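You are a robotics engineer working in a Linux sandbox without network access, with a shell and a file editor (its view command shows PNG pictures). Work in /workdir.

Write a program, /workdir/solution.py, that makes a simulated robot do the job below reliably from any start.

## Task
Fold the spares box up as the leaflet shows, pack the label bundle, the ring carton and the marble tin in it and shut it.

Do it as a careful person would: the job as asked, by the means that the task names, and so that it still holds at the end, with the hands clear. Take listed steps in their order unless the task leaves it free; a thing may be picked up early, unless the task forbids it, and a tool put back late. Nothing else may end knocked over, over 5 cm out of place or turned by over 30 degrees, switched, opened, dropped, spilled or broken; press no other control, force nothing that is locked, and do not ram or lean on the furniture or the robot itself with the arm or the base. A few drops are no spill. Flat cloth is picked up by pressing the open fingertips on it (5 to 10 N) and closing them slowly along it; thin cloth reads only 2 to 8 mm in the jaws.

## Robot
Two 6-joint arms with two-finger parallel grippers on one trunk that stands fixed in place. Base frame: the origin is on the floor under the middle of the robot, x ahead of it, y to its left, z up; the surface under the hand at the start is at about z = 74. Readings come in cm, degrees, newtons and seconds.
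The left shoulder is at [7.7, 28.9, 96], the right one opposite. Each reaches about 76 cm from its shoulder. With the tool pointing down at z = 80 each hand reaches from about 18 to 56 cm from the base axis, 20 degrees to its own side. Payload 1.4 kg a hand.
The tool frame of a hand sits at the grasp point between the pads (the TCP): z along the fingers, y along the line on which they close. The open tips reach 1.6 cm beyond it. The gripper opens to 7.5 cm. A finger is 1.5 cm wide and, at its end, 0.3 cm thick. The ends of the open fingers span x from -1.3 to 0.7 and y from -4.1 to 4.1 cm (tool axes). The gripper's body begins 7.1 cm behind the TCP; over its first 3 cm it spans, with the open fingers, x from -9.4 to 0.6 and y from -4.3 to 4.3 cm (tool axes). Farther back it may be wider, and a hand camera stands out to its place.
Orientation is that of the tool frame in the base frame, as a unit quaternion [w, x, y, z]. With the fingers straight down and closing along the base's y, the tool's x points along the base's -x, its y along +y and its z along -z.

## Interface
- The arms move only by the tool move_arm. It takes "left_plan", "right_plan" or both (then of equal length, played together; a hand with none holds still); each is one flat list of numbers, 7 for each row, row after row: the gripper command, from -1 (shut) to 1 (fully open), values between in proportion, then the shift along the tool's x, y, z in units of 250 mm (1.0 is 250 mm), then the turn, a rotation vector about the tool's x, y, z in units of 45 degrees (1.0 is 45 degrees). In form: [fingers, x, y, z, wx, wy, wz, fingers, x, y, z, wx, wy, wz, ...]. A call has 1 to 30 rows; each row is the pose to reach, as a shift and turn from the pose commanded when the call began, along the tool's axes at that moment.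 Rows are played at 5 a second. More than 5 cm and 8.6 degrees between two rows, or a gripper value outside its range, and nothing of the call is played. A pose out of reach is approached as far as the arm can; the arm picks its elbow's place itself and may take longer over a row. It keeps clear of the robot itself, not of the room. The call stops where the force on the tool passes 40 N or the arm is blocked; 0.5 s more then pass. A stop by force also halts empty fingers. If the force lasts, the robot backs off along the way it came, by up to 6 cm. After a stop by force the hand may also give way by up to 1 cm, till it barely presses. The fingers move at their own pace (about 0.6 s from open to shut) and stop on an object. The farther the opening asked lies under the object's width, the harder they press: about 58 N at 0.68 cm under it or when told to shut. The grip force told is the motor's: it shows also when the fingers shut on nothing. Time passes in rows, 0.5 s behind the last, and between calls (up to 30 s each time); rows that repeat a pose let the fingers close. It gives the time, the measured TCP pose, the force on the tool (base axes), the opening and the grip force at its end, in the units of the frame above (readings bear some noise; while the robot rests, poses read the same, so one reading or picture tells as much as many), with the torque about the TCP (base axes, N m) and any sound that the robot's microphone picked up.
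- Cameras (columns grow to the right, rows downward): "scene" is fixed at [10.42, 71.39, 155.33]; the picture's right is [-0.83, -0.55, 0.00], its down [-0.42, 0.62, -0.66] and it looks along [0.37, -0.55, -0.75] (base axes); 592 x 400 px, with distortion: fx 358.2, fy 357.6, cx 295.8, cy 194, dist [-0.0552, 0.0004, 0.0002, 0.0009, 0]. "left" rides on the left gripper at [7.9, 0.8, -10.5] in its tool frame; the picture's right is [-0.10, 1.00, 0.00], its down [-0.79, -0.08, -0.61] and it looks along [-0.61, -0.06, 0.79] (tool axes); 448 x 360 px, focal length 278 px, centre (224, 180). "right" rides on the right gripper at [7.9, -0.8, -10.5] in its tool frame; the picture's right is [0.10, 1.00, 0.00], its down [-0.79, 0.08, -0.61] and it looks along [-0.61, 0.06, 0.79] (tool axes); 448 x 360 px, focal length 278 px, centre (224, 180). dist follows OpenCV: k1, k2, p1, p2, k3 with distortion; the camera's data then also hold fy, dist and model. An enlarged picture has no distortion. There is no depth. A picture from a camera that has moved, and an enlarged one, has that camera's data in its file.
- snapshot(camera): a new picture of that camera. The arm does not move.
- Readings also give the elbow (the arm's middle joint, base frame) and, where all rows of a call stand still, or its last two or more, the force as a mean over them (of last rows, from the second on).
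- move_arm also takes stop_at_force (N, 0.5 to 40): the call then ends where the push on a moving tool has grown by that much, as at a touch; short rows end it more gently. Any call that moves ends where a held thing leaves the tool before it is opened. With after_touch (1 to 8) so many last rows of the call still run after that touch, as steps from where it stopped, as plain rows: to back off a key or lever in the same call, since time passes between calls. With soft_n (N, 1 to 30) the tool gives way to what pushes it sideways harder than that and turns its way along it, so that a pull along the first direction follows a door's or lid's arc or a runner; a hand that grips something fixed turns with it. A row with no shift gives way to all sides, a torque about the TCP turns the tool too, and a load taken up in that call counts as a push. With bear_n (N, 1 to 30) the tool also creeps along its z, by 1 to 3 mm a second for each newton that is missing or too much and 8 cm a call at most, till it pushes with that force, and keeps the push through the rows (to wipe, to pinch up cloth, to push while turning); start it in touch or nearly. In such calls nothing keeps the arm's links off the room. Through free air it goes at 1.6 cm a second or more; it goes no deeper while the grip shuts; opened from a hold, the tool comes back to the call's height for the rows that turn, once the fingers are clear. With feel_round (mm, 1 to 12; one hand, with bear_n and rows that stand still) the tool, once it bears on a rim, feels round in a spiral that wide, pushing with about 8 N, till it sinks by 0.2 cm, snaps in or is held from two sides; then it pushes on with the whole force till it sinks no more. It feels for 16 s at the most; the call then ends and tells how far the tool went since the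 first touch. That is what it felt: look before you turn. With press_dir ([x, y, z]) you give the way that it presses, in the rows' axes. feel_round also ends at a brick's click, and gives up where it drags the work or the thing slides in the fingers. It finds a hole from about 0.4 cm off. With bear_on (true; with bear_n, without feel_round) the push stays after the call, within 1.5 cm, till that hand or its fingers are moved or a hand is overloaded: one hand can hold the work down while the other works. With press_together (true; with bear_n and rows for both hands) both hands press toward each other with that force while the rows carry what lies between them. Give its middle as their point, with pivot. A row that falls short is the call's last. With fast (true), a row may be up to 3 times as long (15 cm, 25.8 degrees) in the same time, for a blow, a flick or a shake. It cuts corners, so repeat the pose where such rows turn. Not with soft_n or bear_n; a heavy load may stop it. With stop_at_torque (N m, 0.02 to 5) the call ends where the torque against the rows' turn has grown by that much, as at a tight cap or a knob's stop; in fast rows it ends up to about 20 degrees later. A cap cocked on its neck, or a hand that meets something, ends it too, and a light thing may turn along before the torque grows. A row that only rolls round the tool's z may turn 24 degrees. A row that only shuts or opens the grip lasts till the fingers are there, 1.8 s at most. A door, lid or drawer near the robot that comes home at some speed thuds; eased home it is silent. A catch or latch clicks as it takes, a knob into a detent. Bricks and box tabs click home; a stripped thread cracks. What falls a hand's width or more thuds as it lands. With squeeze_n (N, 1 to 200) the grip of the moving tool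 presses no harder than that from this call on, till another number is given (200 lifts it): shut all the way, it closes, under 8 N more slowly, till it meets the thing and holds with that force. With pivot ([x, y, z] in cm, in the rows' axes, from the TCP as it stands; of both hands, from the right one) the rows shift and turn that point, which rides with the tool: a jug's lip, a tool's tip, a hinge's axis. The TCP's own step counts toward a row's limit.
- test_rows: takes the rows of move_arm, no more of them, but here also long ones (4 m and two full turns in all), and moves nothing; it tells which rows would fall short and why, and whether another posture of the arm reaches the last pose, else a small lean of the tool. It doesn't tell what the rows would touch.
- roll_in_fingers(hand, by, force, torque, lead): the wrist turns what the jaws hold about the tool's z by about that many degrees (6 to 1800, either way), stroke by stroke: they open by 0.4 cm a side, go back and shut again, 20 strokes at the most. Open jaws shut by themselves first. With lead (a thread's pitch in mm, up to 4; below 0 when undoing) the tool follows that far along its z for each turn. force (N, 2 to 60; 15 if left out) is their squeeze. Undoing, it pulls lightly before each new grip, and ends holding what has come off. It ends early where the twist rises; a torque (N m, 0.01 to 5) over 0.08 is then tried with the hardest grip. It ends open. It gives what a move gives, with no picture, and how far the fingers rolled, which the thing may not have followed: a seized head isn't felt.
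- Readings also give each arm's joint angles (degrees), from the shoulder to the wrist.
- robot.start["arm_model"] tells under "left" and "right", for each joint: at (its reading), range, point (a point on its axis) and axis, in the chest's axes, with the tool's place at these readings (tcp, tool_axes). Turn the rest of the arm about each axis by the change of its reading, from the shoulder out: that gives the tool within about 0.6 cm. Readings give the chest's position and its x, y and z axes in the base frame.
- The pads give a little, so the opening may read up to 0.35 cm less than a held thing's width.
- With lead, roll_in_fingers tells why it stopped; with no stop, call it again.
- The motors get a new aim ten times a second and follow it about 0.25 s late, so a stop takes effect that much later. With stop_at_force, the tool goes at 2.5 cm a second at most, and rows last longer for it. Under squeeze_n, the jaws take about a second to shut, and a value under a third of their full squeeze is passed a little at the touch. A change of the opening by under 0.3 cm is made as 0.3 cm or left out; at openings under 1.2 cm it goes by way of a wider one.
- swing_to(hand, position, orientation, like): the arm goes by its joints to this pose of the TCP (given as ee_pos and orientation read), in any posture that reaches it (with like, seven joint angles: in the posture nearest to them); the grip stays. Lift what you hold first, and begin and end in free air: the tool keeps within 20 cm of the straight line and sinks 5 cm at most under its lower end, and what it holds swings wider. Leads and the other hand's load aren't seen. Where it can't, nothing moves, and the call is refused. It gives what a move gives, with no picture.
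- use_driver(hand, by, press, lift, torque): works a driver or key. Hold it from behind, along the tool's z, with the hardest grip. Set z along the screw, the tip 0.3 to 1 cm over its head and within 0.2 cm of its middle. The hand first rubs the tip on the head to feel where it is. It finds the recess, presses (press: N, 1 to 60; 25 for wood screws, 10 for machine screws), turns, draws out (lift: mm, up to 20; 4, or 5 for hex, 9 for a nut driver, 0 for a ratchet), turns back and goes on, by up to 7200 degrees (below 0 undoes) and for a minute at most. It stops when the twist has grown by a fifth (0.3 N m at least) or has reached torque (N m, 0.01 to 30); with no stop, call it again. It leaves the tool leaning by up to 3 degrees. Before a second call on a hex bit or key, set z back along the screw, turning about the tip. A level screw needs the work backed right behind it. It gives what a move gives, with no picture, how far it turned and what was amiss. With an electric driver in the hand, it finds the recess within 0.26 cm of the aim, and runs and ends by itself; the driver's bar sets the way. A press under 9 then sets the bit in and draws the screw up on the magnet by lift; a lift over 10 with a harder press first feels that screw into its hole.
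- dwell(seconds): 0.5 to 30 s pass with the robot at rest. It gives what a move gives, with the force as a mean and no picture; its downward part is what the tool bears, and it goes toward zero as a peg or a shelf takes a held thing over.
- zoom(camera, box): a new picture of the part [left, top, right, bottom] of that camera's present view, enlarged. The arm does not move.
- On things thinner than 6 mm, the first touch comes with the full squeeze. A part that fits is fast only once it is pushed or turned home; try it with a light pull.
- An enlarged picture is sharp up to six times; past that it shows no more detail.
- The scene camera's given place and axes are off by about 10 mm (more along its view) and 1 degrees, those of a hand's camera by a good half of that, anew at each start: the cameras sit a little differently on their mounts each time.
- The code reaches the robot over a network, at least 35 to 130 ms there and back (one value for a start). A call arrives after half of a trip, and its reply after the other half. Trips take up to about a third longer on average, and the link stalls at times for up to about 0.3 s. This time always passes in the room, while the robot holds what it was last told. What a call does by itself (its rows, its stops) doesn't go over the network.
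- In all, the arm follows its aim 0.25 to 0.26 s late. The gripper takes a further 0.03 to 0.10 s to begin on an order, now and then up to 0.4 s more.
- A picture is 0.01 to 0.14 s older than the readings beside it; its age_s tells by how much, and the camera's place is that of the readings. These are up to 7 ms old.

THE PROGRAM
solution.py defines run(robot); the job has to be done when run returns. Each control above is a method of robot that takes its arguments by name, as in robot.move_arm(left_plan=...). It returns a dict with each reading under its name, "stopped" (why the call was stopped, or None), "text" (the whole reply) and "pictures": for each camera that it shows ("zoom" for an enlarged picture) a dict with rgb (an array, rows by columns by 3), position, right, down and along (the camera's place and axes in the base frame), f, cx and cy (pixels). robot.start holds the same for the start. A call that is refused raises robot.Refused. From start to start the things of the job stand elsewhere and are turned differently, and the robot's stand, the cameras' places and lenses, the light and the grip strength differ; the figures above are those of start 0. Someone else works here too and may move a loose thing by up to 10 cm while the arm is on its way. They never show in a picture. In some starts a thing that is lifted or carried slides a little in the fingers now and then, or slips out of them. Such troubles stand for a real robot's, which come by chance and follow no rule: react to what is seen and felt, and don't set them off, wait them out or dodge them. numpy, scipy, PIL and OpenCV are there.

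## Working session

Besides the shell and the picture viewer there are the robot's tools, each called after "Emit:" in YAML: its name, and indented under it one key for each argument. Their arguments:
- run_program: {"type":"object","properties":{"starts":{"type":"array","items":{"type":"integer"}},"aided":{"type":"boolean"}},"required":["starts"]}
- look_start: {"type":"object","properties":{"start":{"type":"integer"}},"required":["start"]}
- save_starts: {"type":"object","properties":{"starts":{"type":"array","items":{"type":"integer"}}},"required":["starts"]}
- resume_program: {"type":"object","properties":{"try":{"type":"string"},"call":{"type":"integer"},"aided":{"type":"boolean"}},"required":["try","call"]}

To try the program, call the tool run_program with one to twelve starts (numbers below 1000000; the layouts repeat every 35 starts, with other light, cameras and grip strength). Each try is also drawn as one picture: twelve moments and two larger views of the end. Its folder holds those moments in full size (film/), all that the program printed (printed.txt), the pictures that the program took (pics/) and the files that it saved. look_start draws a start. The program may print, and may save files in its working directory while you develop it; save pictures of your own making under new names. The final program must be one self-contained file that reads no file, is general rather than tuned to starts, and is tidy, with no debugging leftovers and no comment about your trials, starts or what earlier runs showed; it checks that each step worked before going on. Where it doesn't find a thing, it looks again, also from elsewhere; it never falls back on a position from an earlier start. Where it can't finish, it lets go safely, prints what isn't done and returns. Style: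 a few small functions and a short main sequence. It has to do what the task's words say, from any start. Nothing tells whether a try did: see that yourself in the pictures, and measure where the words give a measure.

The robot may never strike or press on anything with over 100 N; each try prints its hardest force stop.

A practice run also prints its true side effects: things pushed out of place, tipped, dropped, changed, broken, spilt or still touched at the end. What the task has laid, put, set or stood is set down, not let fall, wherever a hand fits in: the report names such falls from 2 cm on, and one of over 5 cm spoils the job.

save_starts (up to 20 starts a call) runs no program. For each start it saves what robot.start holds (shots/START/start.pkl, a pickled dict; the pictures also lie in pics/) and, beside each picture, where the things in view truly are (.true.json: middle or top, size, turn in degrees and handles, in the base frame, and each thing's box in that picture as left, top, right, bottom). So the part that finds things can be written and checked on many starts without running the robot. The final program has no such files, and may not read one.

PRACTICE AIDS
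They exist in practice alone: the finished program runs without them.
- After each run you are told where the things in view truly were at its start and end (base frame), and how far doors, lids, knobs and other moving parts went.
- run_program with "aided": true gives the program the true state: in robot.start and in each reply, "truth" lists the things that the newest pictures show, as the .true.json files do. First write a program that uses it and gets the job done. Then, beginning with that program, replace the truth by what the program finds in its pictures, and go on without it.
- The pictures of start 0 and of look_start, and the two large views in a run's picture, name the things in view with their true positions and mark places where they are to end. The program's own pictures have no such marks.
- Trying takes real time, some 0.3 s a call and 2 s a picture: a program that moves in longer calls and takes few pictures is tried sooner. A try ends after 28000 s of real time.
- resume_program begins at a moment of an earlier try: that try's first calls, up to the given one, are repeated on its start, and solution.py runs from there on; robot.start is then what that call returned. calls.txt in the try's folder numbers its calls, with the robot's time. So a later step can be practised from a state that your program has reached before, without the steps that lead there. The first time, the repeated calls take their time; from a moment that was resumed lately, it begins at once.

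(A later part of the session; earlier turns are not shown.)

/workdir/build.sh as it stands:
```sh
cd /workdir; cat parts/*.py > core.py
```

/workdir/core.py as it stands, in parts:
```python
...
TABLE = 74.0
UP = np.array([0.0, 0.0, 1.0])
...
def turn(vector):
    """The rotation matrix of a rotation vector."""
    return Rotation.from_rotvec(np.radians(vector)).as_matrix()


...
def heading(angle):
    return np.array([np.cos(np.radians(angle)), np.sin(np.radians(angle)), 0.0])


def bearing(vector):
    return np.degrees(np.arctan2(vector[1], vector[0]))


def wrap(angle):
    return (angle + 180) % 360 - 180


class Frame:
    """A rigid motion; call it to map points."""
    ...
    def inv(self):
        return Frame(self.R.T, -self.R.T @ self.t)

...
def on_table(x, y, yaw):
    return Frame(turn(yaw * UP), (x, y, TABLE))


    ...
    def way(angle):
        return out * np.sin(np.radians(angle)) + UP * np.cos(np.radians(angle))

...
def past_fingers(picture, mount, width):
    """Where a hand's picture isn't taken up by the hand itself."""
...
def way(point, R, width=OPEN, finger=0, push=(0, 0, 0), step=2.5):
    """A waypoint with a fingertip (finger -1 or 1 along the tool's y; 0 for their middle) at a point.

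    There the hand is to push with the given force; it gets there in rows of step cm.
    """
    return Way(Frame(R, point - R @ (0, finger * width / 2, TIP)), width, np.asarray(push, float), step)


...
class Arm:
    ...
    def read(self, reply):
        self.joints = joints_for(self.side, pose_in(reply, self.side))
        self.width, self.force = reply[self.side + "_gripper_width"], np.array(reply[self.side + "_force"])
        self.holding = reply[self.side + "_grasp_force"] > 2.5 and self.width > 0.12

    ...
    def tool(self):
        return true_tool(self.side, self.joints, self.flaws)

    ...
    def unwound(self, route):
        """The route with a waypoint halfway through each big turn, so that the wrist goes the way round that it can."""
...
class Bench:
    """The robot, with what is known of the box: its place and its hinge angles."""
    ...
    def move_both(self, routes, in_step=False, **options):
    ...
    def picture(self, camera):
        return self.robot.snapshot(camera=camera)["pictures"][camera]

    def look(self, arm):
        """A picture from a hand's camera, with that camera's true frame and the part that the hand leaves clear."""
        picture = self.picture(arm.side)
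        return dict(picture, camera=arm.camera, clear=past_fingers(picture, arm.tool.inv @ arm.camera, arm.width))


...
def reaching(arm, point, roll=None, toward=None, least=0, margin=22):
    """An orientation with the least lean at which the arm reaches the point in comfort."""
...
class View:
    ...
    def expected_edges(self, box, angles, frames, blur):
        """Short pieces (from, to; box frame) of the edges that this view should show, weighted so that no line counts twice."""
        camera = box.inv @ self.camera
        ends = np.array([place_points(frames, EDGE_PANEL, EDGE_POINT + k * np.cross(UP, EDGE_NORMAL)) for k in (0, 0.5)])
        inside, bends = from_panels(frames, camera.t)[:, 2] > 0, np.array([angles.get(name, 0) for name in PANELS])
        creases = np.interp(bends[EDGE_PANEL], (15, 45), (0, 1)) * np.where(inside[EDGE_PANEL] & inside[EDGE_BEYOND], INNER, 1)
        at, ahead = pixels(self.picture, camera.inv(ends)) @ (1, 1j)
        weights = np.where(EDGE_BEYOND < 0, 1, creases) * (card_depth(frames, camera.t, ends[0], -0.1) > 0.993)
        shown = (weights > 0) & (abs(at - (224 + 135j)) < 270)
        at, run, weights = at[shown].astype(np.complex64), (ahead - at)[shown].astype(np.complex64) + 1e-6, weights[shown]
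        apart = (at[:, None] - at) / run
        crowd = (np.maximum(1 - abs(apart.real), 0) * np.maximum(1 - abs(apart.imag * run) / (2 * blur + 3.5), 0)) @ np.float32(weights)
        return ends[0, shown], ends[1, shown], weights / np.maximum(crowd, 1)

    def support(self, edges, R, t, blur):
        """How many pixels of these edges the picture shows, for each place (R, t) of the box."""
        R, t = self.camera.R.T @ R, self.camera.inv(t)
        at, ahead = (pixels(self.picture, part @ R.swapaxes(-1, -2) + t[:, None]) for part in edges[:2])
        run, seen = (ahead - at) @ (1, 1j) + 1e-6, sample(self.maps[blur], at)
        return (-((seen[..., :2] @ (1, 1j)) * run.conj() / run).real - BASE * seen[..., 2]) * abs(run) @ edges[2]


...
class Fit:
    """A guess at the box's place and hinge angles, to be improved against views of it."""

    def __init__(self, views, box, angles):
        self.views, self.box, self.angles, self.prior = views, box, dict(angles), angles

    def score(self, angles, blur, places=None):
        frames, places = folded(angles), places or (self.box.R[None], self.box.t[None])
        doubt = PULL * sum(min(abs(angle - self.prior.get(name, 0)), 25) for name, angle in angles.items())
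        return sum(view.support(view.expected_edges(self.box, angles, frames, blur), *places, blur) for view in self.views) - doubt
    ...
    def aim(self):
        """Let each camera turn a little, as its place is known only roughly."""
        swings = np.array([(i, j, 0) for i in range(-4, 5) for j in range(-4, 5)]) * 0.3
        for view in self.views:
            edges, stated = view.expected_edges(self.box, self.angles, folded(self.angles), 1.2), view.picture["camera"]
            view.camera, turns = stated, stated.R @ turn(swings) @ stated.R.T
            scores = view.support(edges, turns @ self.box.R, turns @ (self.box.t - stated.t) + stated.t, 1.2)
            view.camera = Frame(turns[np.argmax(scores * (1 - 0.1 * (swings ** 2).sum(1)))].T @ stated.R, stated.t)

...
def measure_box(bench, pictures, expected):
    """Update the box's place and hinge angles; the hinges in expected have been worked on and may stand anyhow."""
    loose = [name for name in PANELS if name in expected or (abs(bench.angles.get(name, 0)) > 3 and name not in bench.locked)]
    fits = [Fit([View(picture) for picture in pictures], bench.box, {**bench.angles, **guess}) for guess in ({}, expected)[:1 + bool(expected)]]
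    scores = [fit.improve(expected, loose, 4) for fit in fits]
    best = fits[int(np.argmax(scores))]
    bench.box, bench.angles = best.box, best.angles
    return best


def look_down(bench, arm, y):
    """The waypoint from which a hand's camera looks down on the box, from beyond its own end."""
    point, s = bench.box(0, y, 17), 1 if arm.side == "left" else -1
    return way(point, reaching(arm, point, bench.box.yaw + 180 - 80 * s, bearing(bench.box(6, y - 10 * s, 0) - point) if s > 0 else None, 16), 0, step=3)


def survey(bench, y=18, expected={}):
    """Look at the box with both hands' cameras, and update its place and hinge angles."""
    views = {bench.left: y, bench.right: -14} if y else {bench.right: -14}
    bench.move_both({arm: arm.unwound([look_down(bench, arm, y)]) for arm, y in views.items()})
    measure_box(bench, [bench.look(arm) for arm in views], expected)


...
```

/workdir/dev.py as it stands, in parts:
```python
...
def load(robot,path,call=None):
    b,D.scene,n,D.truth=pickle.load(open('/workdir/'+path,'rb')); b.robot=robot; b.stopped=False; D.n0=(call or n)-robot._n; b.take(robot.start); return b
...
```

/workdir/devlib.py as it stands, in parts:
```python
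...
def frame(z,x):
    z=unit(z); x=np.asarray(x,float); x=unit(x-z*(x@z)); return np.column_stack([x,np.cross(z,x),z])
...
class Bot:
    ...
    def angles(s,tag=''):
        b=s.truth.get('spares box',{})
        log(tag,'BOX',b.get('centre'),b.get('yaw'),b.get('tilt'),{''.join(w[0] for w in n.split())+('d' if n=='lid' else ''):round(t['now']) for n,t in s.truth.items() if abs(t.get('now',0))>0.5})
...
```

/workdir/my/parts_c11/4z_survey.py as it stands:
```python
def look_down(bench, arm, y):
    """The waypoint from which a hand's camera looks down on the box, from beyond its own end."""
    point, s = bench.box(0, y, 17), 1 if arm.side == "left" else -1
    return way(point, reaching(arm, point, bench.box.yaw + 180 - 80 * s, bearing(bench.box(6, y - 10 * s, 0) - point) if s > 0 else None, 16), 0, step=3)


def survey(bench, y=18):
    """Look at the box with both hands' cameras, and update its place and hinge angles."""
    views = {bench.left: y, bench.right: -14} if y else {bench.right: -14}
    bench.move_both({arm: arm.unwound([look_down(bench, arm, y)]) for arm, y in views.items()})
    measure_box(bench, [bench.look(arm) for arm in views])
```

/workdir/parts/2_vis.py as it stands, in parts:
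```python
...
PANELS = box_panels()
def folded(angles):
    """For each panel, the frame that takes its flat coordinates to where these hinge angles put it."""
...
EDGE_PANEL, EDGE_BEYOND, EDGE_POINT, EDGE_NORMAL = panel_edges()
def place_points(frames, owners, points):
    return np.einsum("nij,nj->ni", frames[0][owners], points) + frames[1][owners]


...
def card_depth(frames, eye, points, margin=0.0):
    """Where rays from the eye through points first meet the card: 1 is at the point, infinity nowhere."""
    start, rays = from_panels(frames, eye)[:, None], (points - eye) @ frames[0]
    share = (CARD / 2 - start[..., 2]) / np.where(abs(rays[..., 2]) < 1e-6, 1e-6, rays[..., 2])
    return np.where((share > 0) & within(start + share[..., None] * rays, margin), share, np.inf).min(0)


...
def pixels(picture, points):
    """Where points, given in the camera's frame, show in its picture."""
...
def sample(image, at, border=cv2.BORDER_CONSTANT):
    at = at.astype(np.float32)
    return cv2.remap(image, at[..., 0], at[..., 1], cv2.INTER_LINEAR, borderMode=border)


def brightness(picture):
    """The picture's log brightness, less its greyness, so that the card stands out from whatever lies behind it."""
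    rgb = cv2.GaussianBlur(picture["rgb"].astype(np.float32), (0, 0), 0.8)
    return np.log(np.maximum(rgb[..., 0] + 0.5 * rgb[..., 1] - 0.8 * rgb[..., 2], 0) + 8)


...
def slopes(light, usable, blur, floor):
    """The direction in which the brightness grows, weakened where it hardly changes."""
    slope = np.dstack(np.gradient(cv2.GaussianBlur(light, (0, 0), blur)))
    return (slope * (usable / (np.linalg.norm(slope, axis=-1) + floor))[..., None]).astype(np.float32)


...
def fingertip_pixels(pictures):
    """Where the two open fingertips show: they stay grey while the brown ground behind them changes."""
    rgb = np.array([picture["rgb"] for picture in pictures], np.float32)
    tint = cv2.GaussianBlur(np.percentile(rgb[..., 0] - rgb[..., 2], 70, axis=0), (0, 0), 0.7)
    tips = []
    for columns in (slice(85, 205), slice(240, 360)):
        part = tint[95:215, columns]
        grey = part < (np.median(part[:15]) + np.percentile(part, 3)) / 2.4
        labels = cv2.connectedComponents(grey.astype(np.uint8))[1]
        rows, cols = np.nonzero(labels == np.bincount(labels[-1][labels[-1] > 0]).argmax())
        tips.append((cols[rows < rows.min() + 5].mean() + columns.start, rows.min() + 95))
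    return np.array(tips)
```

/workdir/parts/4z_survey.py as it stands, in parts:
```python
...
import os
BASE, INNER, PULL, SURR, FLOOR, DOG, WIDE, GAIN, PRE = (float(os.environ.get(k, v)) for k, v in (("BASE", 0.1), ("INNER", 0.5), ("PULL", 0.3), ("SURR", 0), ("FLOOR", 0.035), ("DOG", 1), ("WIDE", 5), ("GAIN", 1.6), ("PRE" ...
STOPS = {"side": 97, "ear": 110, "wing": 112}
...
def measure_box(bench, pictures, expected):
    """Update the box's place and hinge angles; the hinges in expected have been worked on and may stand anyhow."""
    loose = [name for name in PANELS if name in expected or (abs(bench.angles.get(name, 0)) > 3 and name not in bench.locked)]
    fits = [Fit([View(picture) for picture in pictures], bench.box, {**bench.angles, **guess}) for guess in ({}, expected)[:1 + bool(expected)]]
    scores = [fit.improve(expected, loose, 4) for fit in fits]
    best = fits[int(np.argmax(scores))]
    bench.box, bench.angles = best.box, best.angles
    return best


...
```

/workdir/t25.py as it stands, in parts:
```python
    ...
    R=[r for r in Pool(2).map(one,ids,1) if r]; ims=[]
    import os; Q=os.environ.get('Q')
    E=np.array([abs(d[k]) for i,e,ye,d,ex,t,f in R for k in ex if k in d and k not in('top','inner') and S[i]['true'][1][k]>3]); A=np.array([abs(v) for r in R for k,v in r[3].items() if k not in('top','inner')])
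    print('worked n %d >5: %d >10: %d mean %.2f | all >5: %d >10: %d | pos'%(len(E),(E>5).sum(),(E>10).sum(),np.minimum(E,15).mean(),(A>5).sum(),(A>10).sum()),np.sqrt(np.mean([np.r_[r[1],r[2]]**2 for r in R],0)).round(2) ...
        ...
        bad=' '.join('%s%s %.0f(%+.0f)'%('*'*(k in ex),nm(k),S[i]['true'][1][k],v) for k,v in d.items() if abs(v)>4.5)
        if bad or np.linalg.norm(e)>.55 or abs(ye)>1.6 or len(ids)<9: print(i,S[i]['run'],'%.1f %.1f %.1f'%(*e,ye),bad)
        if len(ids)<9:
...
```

View /workdir/my/a.png

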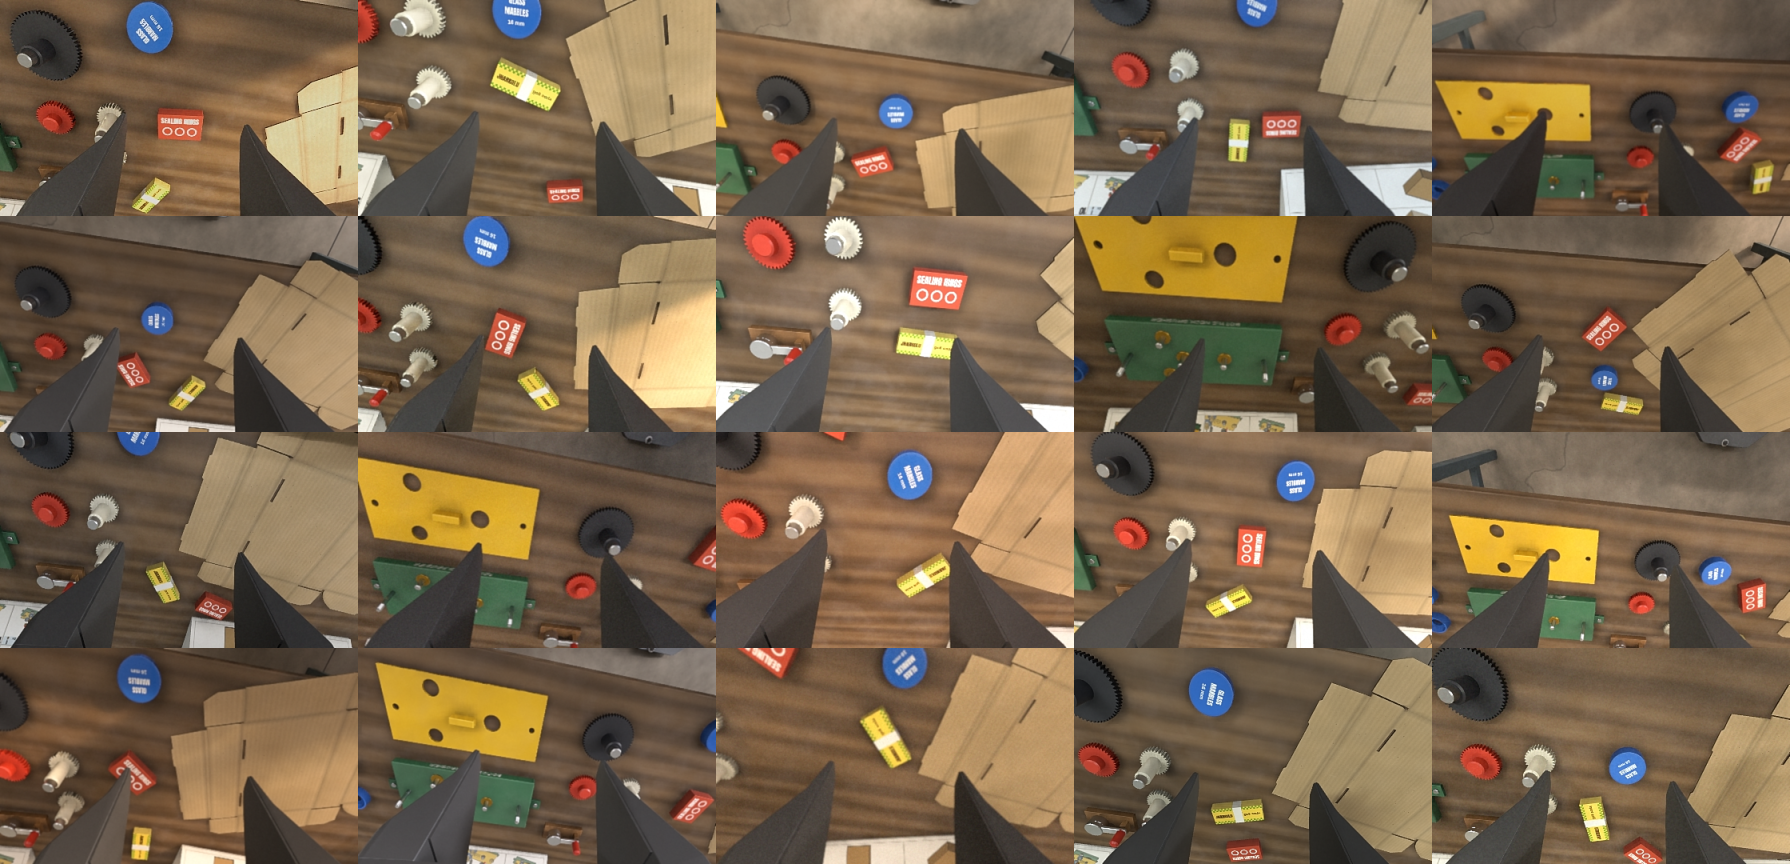

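View /workdir/my/b.png

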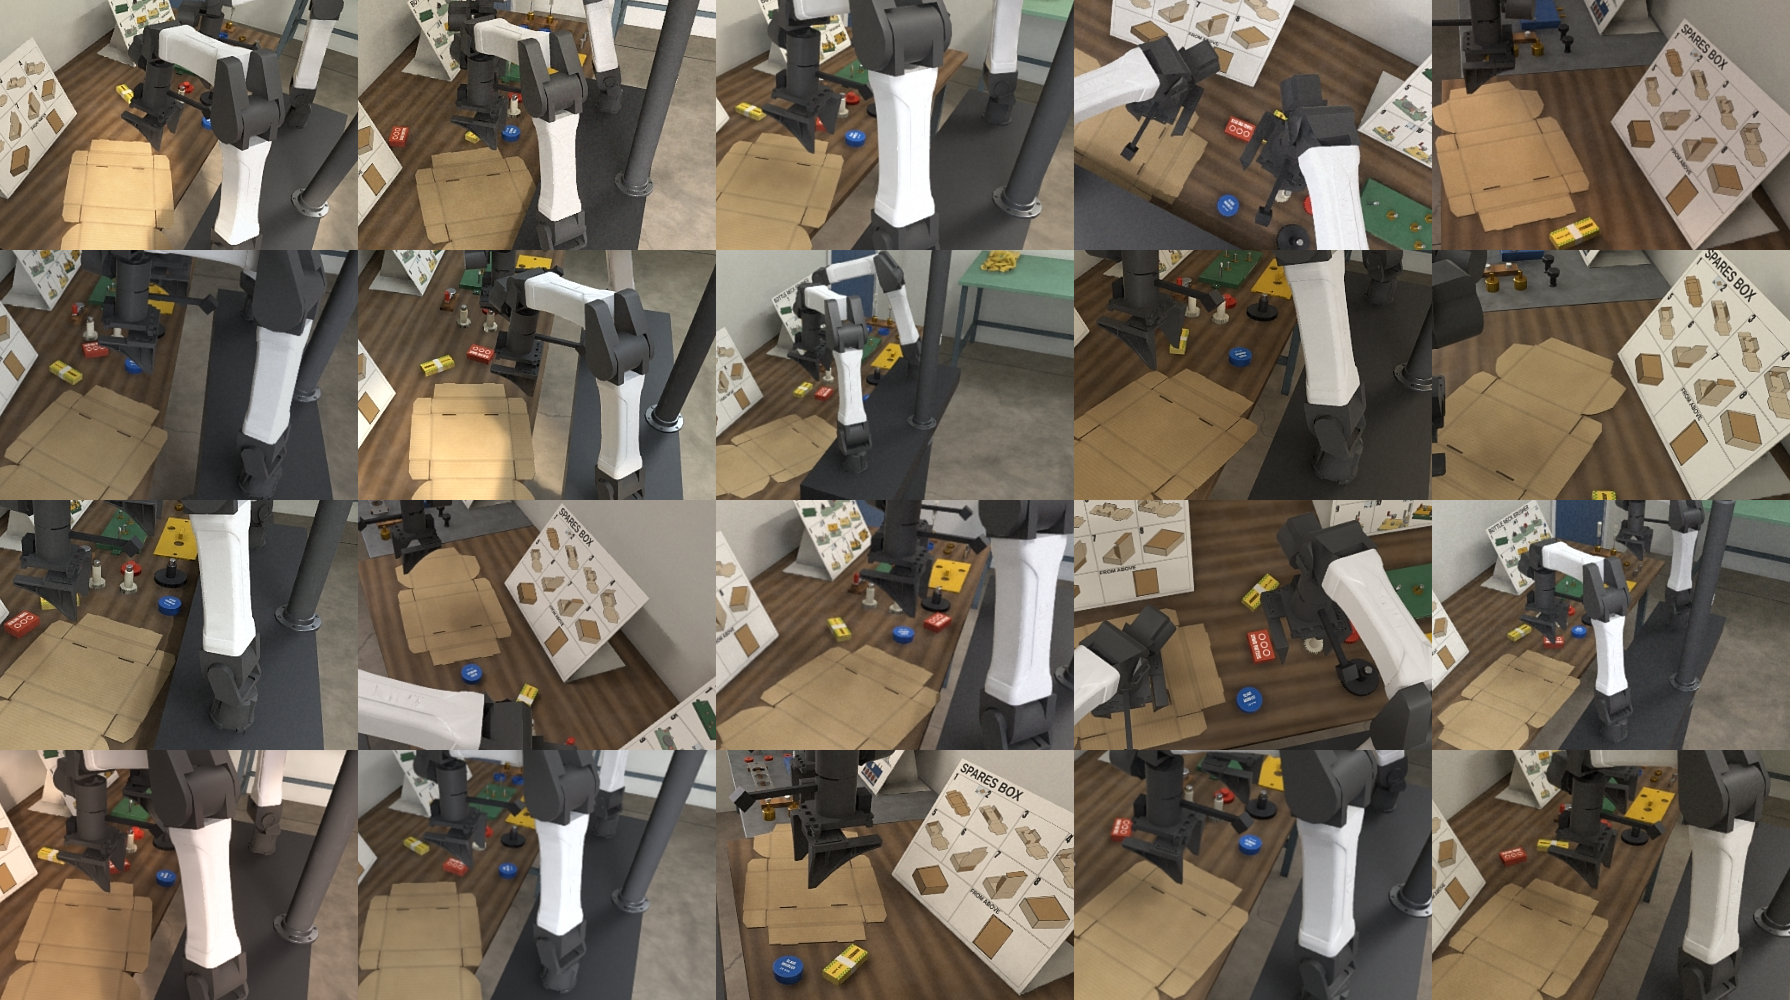

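```bash
cd /workdir; export OMP_NUM_THREADS=1; time INNER=1 PULL=0.8 BASE=0.13 FLOOR=0.03 python3 t25.py | cut -c1-260
```

```text
worked n 56 >5: 2 >10: 1 mean 1.90 | all >5: 12 >10: 3 | pos [0.22 0.23 0.52]
10 098_start0 0.3 0.3 0.0 *inner 2(-5)
11 098_start0 0.1 -0.1 -1.0 e-+ 90(-5)
20 098_start1 0.4 -0.2 1.0 *s+ 81(-33) *e+- -4(+5)
27 098_start1 0.2 -0.2 0.0 *inner 7(+5)
29 098_start1 -0.1 -0.2 0.7 *inner 72(-11) e-- 83(+5) *top 31(-35) *front 50(+6) e-+ 89(-6)
33 098_start2 0.4 -0.1 -1.0 s- 5(-5)
45 098_start2 0.0 -0.0 -1.0 top 24(+5)
49 098_start4 0.1 -0.4 0.0 s- 5(-5)
55 098_start4 0.2 -0.2 0.0 e-- -23(-5)
71 098_start6 0.2 0.0 0.0 e-- -8(-5)
80 099_start4 0.1 -0.1 0.0 *front 0(+12) *top 39(-16)
81 099_start4 0.1 -0.1 0.0 *inner 1(-6)
84 100_start4 0.1 -0.1 0.0 *inner 3(-5)
85 102_start12 0.1 -0.3 0.0 w- 9(-8)
88 103_start12 0.7 0.1 0.0 w+ 11(-10)
98 105_start12 0.2 -0.5 1.0 w+ 101(+5)
101 105_start12 0.2 -0.5 1.0 w+ 101(+5)
103 106_start12 0.3 0.7 1.0 flap 70(+10)
106 108_start12 0.1 -0.1 0.0 *back 32(-5) *lid 0(+6) flap 69(+5)
98 time 1.9 pos rms [0.22 0.23 0.52]
s- +1.3/0.4 | e-+ -0.3/3.1 | back -2.8/2.7 | e-- -0.7/0.7 | front +0.6/1.0 | w- +2.9/1.5 | top -0.3/2.0 | lid +0.7/7.8 | e++ +1.5/2.4 | w+ -2.1/0.2 | s+ +1.0/1.9 | flap +0.5/0.3 | inner -2.2/3.2 | e+- +1.5/1.9
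real	1m35.283s
user	3m2.593s
sys	0m4.358s
```

```bash
cd /workdir; export OMP_NUM_THREADS=1; sed -i 's/("BASE", 0.1), ("INNER", 0.5), ("PULL", 0.3), ("SURR", 0), ("FLOOR", 0.035)/("BASE", 0.13), ("INNER", 1), ("PULL", 0.8), ("SURR", 0), ("FLOOR", 0.03)/' parts/4z_survey.py; sed -i 's/^    best = fits\[int/    if os.environ.get("V"): print(np.round(scores), [{k: fit.angles.get(k) for k in expected} for fit in fits])\n    best = fits[int/' parts/4z_survey.py; sh build.sh; V=1 python3 t25.py 20 29 103 106 | cut -c1-260
```

```text
[365. 365.] [{('side', 1): np.float64(48.1), ('ear', 1, 1): np.float64(-3.0), ('ear', 1, -1): np.float64(0.8)}, {('side', 1): np.float64(48.0), ('ear', 1, 1): np.float64(-2.0), ('ear', 1, -1): np.float64(1.0)}]
[494.] [{}]
[396. 366.] [{'front': np.float64(56.0), 'top': np.float64(-4.0), 'inner': np.float64(61.2)}, {'front': np.float64(21.0), 'top': np.float64(56.0), 'inner': np.float64(8.0)}]
[461. 472.] [{'back': np.float64(32.0), 'lid': np.float64(0.0)}, {'back': np.float64(27.0), 'lid': np.float64(6.0)}]
worked n 3 >5: 2 >10: 1 mean 8.67 | all >5: 5 >10: 1 | pos [0.27 0.38 0.78]
20 098_start1 0.4 -0.2 1.0 *s+ 81(-33) *e+- -4(+5)
29 098_start1 -0.1 -0.2 0.7 *inner 72(-11) e-- 83(+5) *top 31(-35) *front 50(+6) e-+ 89(-6)
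103 106_start12 0.3 0.7 1.0 flap 70(+10)
106 108_start12 0.1 -0.1 0.0 *back 32(-5) *lid 0(+6) flap 69(+5)
4 time 2.9 pos rms [0.27 0.38 0.78]
```

View /workdir/my/a.png

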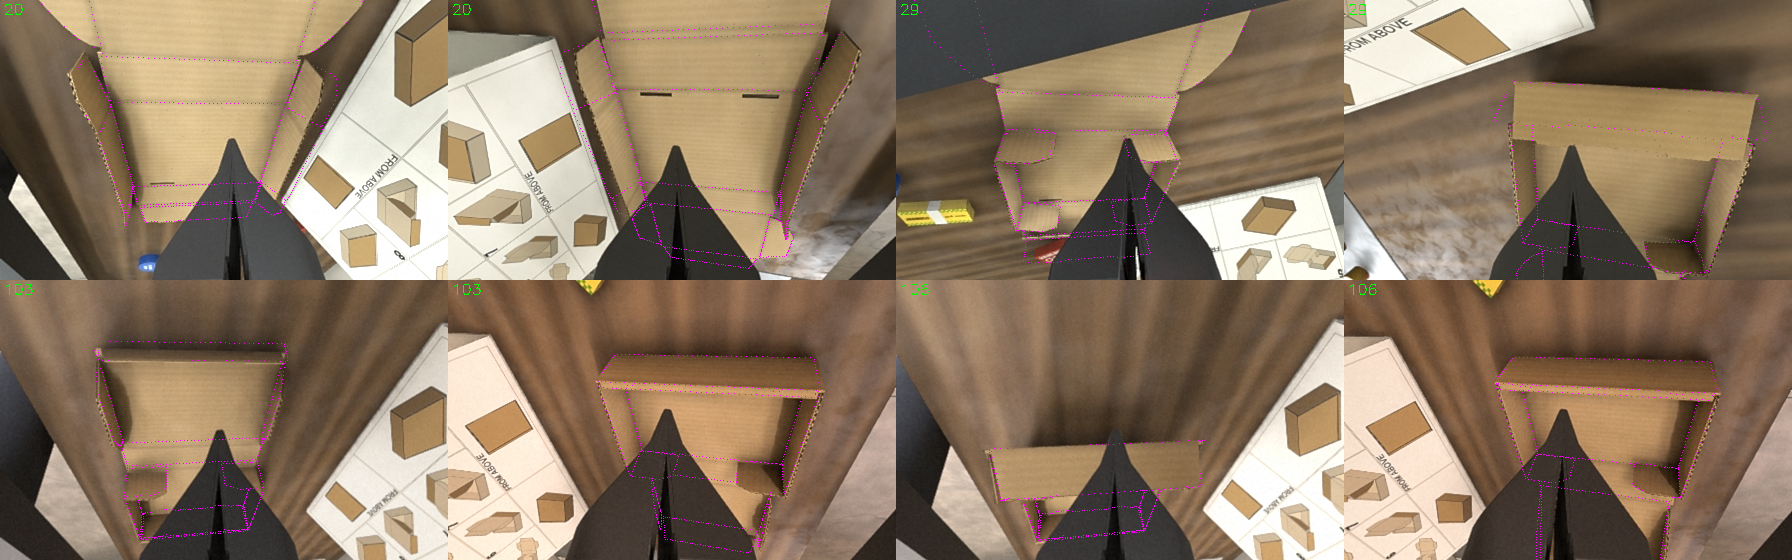

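```bash
cd /workdir; cat > parts/4z_survey.py <<'EOF'
# ---------------------------------------------------------------- measuring the half-folded box

class View:
    """A hand's picture as maps of how clear its edges are and which way they run, blurred more and less."""

    def __init__(self, picture):
        rgb = cv2.GaussianBlur(picture["rgb"].astype(np.float32), (0, 0), 0.9)
        paper = (rgb[..., 2] > 0.86 * rgb[..., 1]) & (rgb[..., 1] > 1.3 * np.median(rgb[..., 1]))
        usable = picture["clear"] * (1 - 0.7 * cv2.dilate(np.float32(paper), np.ones((9, 9))))
        down, across = np.gradient(np.log(rgb + 12), axis=(0, 1))
        doubled = ((across + 1j * down) ** 2).mean(-1)
        doubled /= abs(doubled) + 0.03 ** 2
        layers = np.float32(np.dstack([doubled.real, doubled.imag]))
        self.picture, self.camera = picture, picture["camera"]
        self.maps = {blur: np.dstack([gain * (blurred(layers * usable[..., None], blur) - blurred(layers * usable[..., None], blur + 5)), usable])
                     for blur, gain in ((FINE, 1.6), (COARSE, 4.0))}

    def expected_edges(self, box, angles, frames, blur):
        """Short pieces (from, to; box frame) of the edges that this view should show, weighted so that no line counts twice."""
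        camera, bends = box.inv @ self.camera, np.array([angles.get(name, 0) for name in PANELS])
        ends = np.array([place_points(frames, EDGE_PANEL, EDGE_POINT + k * np.cross(UP, EDGE_NORMAL)) for k in (0, 0.5)])
        weights = np.where(EDGE_BEYOND < 0, 1, np.interp(bends[EDGE_PANEL], (15, 45), (0, 1)))
        at, ahead = np.complex64(pixels(self.picture, camera.inv(ends)) @ (1, 1j))
        shown = (weights > 0) & (abs(at - (224 + 135j)) < 270) & (card_depth(frames, camera.t, ends[0], -0.1) > 0.993)
        at, run, weights = at[shown], (ahead - at)[shown] + 1e-6, np.float32(weights[shown])
        apart = (at[:, None] - at) / run
        crowd = np.maximum(1 - abs(apart.real), 0) * np.maximum(1 - abs(apart.imag * run) / (2 * blur + 3.5), 0) @ weights
        return ends[0, shown], ends[1, shown], weights / np.maximum(crowd, 1)

    def support(self, edges, R, t, blur):
        """How many pixels of these edges the picture shows, for each place (R, t) of the box."""
        R, t = self.camera.R.T @ R, self.camera.inv(t)
        at, ahead = (pixels(self.picture, part @ R.swapaxes(-1, -2) + t[:, None]) for part in edges[:2])
        run, seen = (ahead - at) @ (1, 1j) + 1e-6, sample(self.maps[blur], at)
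        return (-(seen[..., :2] @ (1, 1j) * run.conj() / run).real - 0.13 * seen[..., 2]) * abs(run) @ edges[2]


FINE, COARSE = 1.2, 4
RANGES = {"side": (-6, 97), "ear": (-28, 110), "wing": (-6, 112)}
NEXT_HINGE = {"front": "top", "top": "inner", "back": "lid"}


def possible(angles):
    return all(np.clip(angle, *RANGES.get(name[0], (-6, 99))) == angle for name, angle in angles.items())


class Fit:
    """A guess at the box's place and hinge angles, to be improved against views of it."""

    def __init__(self, pictures, box, angles):
        self.views, self.box, self.angles, self.first = [View(picture) for picture in pictures], box, angles, angles

    def score(self, angles, blur, places=None):
        frames, places = folded(angles), places or (self.box.R[None], self.box.t[None])
        doubt = 0.8 * sum(min(abs(angle - self.first.get(name, 0)), 25) for name, angle in angles.items())
        return sum(view.support(view.expected_edges(self.box, angles, frames, blur), *places, blur) for view in self.views) - doubt

    def shift(self, reach, twist, count, blur):
        grid = np.stack(np.meshgrid(*[np.linspace(-1, 1, count)] * 2, np.linspace(-1, 1, count // 2 | 1)), -1).reshape(-1, 3)
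        R, t = turn(np.outer(twist * grid[:, 2], UP)) @ self.box.R, self.box.t + grid * (reach, reach, 0)
        best = np.argmax(self.score(self.angles, blur, (R, t)) - 40 * (blur == COARSE) * np.linalg.norm(grid, axis=1))
        self.box = Frame(R[best], t[best])

    def aim(self):
        """Let each camera turn a little, as its place is known only roughly."""
        swings = np.array([(i, j, 0) for i in range(-4, 5) for j in range(-4, 5)]) * 0.3
        for view in self.views:
            edges, stated = view.expected_edges(self.box, self.angles, folded(self.angles), FINE), view.picture["camera"]
            view.camera, turns = stated, stated.R @ turn(swings) @ stated.R.T
            scores = view.support(edges, turns @ self.box.R, turns @ (self.box.t - stated.t) + stated.t, FINE)
            view.camera = Frame(turns[np.argmax(scores - 20 * (swings ** 2).sum(1))].T @ stated.R, stated.t)

    def bend(self, changes, blur, *names):
        """Try these changes of a hinge's angle; a second hinge goes the other way."""
        guesses = [{**self.angles, **{name: self.angles.get(name, 0) + sign * change for name, sign in zip(names, (1, -1))}}
                   for change in changes]
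        self.angles = max(filter(possible, guesses), key=lambda guess: self.score(guess, blur)[0], default=self.angles)

    def improve(self, worked, loose, reach):
        self.shift(reach, min(2.5 * reach, 20), int(3.4 * reach) | 1, COARSE)
        self.shift(0.6, 2, 7, FINE)
        for name in worked:
            self.bend(np.arange(-120, 121, 4), COARSE, name)
        for changes, blur in ((np.arange(-15, 16, 3), COARSE), (np.arange(-4, 5), FINE)):
            for name in loose:
                self.bend(changes, blur, name)
                if name in NEXT_HINGE and name in worked:
                    self.bend(2 * changes, blur, name, NEXT_HINGE[name])
            self.shift(0.45, 1, 7, FINE)
            self.aim()
        self.merit = self.score(self.angles, FINE)[0]
        return self


def measure_box(bench, pictures, expected, reach=4):
    """Update the box's place and hinge angles; the hinges in expected have been worked on and may stand anyhow."""
    loose = [name for name in PANELS if name in expected or (abs(bench.angles.get(name, 0)) > 3 and name not in bench.locked)]
    fits = [Fit(pictures, bench.box, {**bench.angles, **guess}).improve(expected, loose, reach) for guess in (expected, {})[:1 + bool(expected)]]
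    best = max(fits, key=lambda fit: fit.merit + 15 * (fit is fits[0]))
    bench.box, bench.angles = best.box, best.angles
    return best


def look_down(bench, arm, y):
    """The waypoint from which a hand's camera looks down on the box, from beyond its own end."""
    point, s = bench.box(0, y, 17), 1 if arm.side == "left" else -1
    return way(point, reaching(arm, point, bench.box.yaw + 180 - 80 * s, bearing(bench.box(6, y - 10 * s, 0) - point) if s > 0 else None, 16), 0, step=3)


def survey(bench, y=18, expected={}):
    """Look at the box with both hands' cameras, and update its place and hinge angles."""
    views = {bench.left: y, bench.right: -14}
    bench.move_both({arm: arm.unwound([look_down(bench, arm, y)]) for arm, y in views.items()})
    measure_box(bench, [bench.look(arm) for arm in views], expected)


EOF
python3 - <<'EOF'
s=open('parts/2_vis.py').read()
s=s.replace('''def brightness(picture):''','''def blurred(image, blur):
    return cv2.GaussianBlur(np.float32(image), (0, 0), blur)


def brightness(picture):''')
s=s.replace('cv2.GaussianBlur(picture["rgb"].astype(np.float32), (0, 0), 0.8)','blurred(picture["rgb"], 0.8)').replace('cv2.GaussianBlur(light, (0, 0), blur)','blurred(light, blur)').replace('cv2.GaussianBlur(np.percentile(rgb[..., 0] - rgb[..., 2], 70, axis=0), (0, 0), 0.7)','blurred(np.percentile(rgb[..., 0] - rgb[..., 2], 70, axis=0), 0.7)')
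open('parts/2_vis.py','w').write(s)
s=open('parts/4z_survey.py').read()
s=s.replace('cv2.GaussianBlur(picture["rgb"].astype(np.float32), (0, 0), 0.9)','blurred(picture["rgb"], 0.9)')
open('parts/4z_survey.py','w').write(s)
s=open('t25.py').read()
s=s.replace("        if bad or","        M.append(f.merit)\n        if bad or").replace("    import os; Q=","    M=[]\n    import os; Q=").replace("    if ims:\n","    print('merit',np.percentile(M,(0,5,25,50,100)).round())\n    if ims:\n")
open('t25.py','w').write(s)
EOF
sh build.sh; export OMP_NUM_THREADS=1; python3 t25.py | cut -c1-260; cat t19.py | head -30
```

```text
worked n 56 >5: 1 >10: 0 mean 1.66 | all >5: 10 >10: 2 | pos [0.22 0.22 0.53]
11 098_start0 0.3 -0.1 -1.0 e-+ 90(-5)
27 098_start1 0.2 -0.2 0.0 *inner 7(+5)
29 098_start1 -0.1 -0.2 0.7 *inner 72(-11) e-- 83(+5) *top 31(-35) *front 50(+6) e-+ 89(-6)
33 098_start2 0.4 -0.1 -1.0 s- 5(-5)
45 098_start2 0.0 -0.0 -1.0 top 24(+8)
49 098_start4 0.1 -0.2 0.0 s- 5(-5)
56 098_start4 0.2 -0.2 0.0 e-- -23(-5)
57 098_start4 0.3 -0.4 0.0 e-+ 92(-5)
71 098_start6 0.2 0.0 0.0 e-- -8(-5)
80 099_start4 0.1 -0.1 0.0 *front 0(+12) *top 39(-23) *inner 2(+8)
81 099_start4 0.2 -0.1 0.0 *top 24(+8) *inner 1(-6)
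85 102_start12 0.1 -0.3 0.0 w- 9(-8)
88 103_start12 0.7 0.1 0.0 w+ 11(-10)
98 105_start12 0.2 -0.5 1.0 w+ 101(+5)
101 105_start12 0.2 -0.5 1.0 w+ 101(+5)
103 106_start12 0.3 0.7 1.0 flap 70(+10)
106 108_start12 0.1 -0.1 0.0 *back 32(-5) *lid 0(+6) flap 69(+5)
98 time 1.9 pos rms [0.22 0.22 0.53]
s- +2.0/0.4 | e-+ +0.2/2.6 | back -2.8/2.7 | e-- -0.6/1.1 | front +0.2/0.8 | w- +2.9/1.5 | top -0.5/3.1 | lid +0.7/7.8 | e++ +1.6/1.3 | w+ -2.2/0.1 | s+ +0.0/1.2 | flap +0.5/0.3 | inner -2.2/3.2 | e+- +1.2/1.3
merit [389. 490. 601. 693. 980.]
import sys,pickle; sys.path.insert(0,'/workdir')
import core; from core import *
np.set_printoptions(precision=2,suppress=True,linewidth=200)
class R: pass
if len(sys.argv)>1: core.brightness=lambda p:np.log(cv2.GaussianBlur(p["rgb"].astype(np.float32),(0,0),0.8)[...,:2].sum(-1)+8)
for s in (6,0,12,17):
  P=[p for p in pickle.load(open(f'runs/088_start{s}/pics.pkl','rb')) if 'true' not in p and p['cam']!='scene']
  r=R(); r.start=pickle.load(open(f'shots/{s}/start.pkl','rb')); b=Bench(r)
  for side,G,sp in (('left',P[-8:] if s==6 else P[-16:-8],2.5),('right',[] if s==6 else P[-8:],.01)):
    if not G: continue
    a=getattr(b,side); sights=[]; pics=[]; ms=[]
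    if side=='left': b.box=G[0]['box']
    for p in G:
        a.joints=joints_for(side,stated_camera(p['pic'])@a.mount.inv)
        if not pics:   # flaws as view_blank left them
            a.flaws=least_squares(lambda x:np.r_[(lambda c:np.r_[c.t-p['camera'].t,turned(c.R@p['camera'].R.T)])(true_tool(side,a.joints,x)@nudged(a.mount,x[6:12]))*20,x/FLAW_SPREAD],a.flaws).x
        pic=dict(p['pic'],clear=past_fingers(p['pic'],a.tool.inv@a.camera,7.5)); pics.append(pic)
        f=core.fit_edges
        def g(*k): x=f(*k); ms.append(len(x[2])); return x
        core.fit_edges=g; seen=sight(b,a,pic,10 if len(sights)<3 else 5); core.fit_edges=f
        if seen: sights.append(seen); ag=solve_flaws(b,a,sights,pics,sp)
    res=[]
    for j,seen,w in sights:
        c=b.box.inv@true_tool(side,j,a.flaws)@nudged(a.mount,a.flaws[6:12]); res.append(abs(w@np.r_[c.t-seen.t,turned(c.R@seen.R.T)]).max())
    print(s,side,ms,ag,np.array(res).round(1),b.box.t[:2],round(b.box.yaw,1),a.flaws)
```

```bash
cd /workdir; cat > parts/7_pack.py <<'EOF'
# ---------------------------------------------------------------- the three things

Thing = namedtuple("Thing", "name length width height tint least spot")
THINGS = (Thing("label bundle", 9.2, 3.7, 1.8, (-0.65, 1, -0.35), 0.16, (0, 4.3, 180)),
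          Thing("ring carton", 7.0, 4.6, 2.1, (0.65, -1, 0.35), 0.36, (-4.1, -1.7, 180)),
          Thing("marble tin", 5.5, 5.5, 2.1, (-1, 0, 1), 0.3, (4.0, -1.9, 270)))
LOOKOUTS = ((34, -11, 95, 180, 0, 0), (47, -9, 92, 190, 15, 10), (32, -12, 93, 180, 20, 180), (42, 3, 92, 215, 10, 30),
            (42, -22, 94, 180, 5, 0), (30, -8, 92, 260, 10, 170))
CELL = 0.2
PLAN = np.dstack(np.meshgrid(np.arange(10, 86, CELL), np.arange(-40, 26, CELL), TABLE + 1))
ROSE = np.array([heading(angle) for angle in range(0, 360, 15)])
GRIP_LEAN = 20


def outline(thing, margin=0.0):
    """Points round a thing's foot, in its own frame."""
    half = np.array([thing.length, thing.width, 0]) / 2 + (margin, margin, 0)
    return ROSE * half if thing.length == thing.width else ROSE / abs(ROSE).max(1, keepdims=True) * half


def from_above(picture, image):
    """An image that goes with a hand's picture, as a plan of the table."""
    return sample(np.float32(image), pixels(picture, picture["camera"].inv(PLAN)))


def find_thing(picture, thing):
    """The frame on the table of the patch in the picture that has the thing's colour and outline; None if there is none."""
    tinted = from_above(picture, (np.log(blurred(picture["rgb"], 0.8) + 8) @ thing.tint > thing.least) * picture["clear"]) > 0.5
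    tinted = cv2.morphologyEx(np.uint8(tinted), cv2.MORPH_OPEN, np.ones((2, 2)), anchor=(0, 0)) if False else np.uint8(tinted)
    count, patches = cv2.connectedComponents(cv2.dilate(cv2.medianBlur(tinted, 3), np.ones((13, 13))))
    eye, body, found = picture["camera"].t, np.r_[outline(thing), outline(thing) + thing.height * UP], [(0.33, None)]

    def reach(place):
        rays = on_table(*place)(body) - eye
        return ((eye + rays * (TABLE + 1 - eye[2]) / rays[:, 2:]) @ ROSE.T).max(0)

    for patch in range(1, count):
        cells = PLAN[(patches == patch) & (cv2.medianBlur(tinted, 3) > 0)]
        if 0.3 < len(cells) * CELL ** 2 / (thing.length * thing.width) < 2.5:
            seen = (cells @ ROSE.T).max(0)
            for yaw in (0, 60, 120):
                fit = least_squares(lambda place: reach(place) - seen, (*cells.mean(0)[:2], yaw), x_scale=(1, 1, 15), diff_step=1e-3)
                found.append((np.sqrt(np.mean(fit.fun ** 2)), on_table(*fit.x)))
    global LAST
    LAST = sorted(round(f[0], 2) for f in found[1::3])
    return min(found, key=lambda item: item[0])[1]
EOF
sh build.sh; cat > t29.py <<'EOF'
import sys,pickle,json,time,numpy as np,cv2; sys.path.insert(0,'/workdir')
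import core; from core import *
class R: pass
for n in range(20):
    r=R(); r.start=pickle.load(open(f'shots/{n}/start.pkl','rb')); b=Bench(r); a=b.right
    p=r.start['pictures']['right']; p=dict(p,camera=a.camera,clear=past_fingers(p,a.tool.inv@a.camera,7.5))
    t=json.load(open(f'shots/{n}/pics/000_right.true.json')); T={x['name']:x for x in (t if isinstance(t,list) else t['things'])}
    out=[]; t0=time.time()
    for th in THINGS:
        f=find_thing(p,th); x=T.get(th.name)
        out.append(('%.1f,%.1f,%.0f'%(*(f.t-x['centre'])[:2],wrap(2*(f.yaw-x['yaw']))/2*(th.length!=th.width)) if f and x else 'FALSE' if f else 'miss' if x else '-')+' '+' '.join('%.2f'%v for v in core.LAST))
    print(n,'%.1fs'%(time.time()-t0),*['%-30s'%o for o in out])
EOF
python3 t29.py
```

```text
0 0.1s miss 0.88 1.92                 miss 0.92                      -0.6,1.2,-0 0.10              
1 0.1s -1.1,0.6,-3 0.27 2.17          miss 1.07                      miss 0.42                     
2 0.0s miss                           miss 0.83                      1.2,1.8,-0 0.08               
3 0.1s miss 0.43                      miss 1.21 1.46                 miss 0.61                     
4 0.1s miss 1.12                      miss 0.91 1.68                 -2.6,-2.0,0 0.25              
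5 0.1s miss 0.57                      miss 1.03 1.42                 -0.1,0.5,-0 0.10              
6 0.1s miss 0.49 2.06                 miss 0.57                      0.4,1.9,0 0.20                
7 0.0s miss 1.74                      miss 0.86                      miss                          
8 0.0s miss                           miss 1.60 2.30                 miss                          
9 0.1s miss 1.92                      miss 0.87 1.97                 -0.2,0.8,0 0.11               
10 0.1s miss 0.58 1.24                 miss 1.29 1.48                 miss 0.81                     
11 0.1s miss                           miss 1.34 1.76                 miss                          
12 0.1s miss 0.88 2.08                 miss                           -2.0,-0.9,0 0.10              
13 0.1s 3.0,1.1,-2 1.69                miss 0.36                      1.0,1.3,0 0.07                
14 0.1s miss                           miss 0.57 1.48                 1.6,0.3,0 0.17                
15 0.1s miss 1.11                      miss 0.95                      -0.7,0.1,0 0.08               
16 0.1s miss                           miss 0.54 1.90                 miss 1.27                     
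17 0.0s -0.5,-1.0,-1 0.25              miss                           -0.3,-0.5,0 0.26              
18 0.1s miss 1.90 2.00                 miss 1.00 1.60                 -0.0,0.9,-0 0.11              
19 0.1s 1.5,0.1,0 0.32                 miss 1.43 1.46                 0.9,0.3,0 0.07                
```

```bash
cd /workdir; cat > t30.py <<'EOF'
import sys,pickle,json,time,numpy as np,cv2; sys.path.insert(0,'/workdir')
import core; from core import *
class R: pass
ims=[]
for n in (0,3,6,7,13,18,9,12):
    r=R(); r.start=pickle.load(open(f'shots/{n}/start.pkl','rb')); b=Bench(r); a=b.right
    p=r.start['pictures']['right']; p=dict(p,camera=a.camera,clear=past_fingers(p,a.tool.inv@a.camera,7.5))
    L=np.log(blurred(p['rgb'],.8)+8); m=np.dstack([(L@t.tint>t.least)*p['clear'] for t in (THINGS[2],THINGS[0],THINGS[1])])*255
    ims.append(np.vstack([np.uint8(from_above(p,p['rgb'][...,::-1]))[:260],np.uint8(from_above(p,m))[:260]]))
cv2.imwrite('my/a.png',np.vstack([np.hstack(ims[:4]),np.hstack(ims[4:])]))
EOF
python3 t30.py
```

```text
(no output)
```

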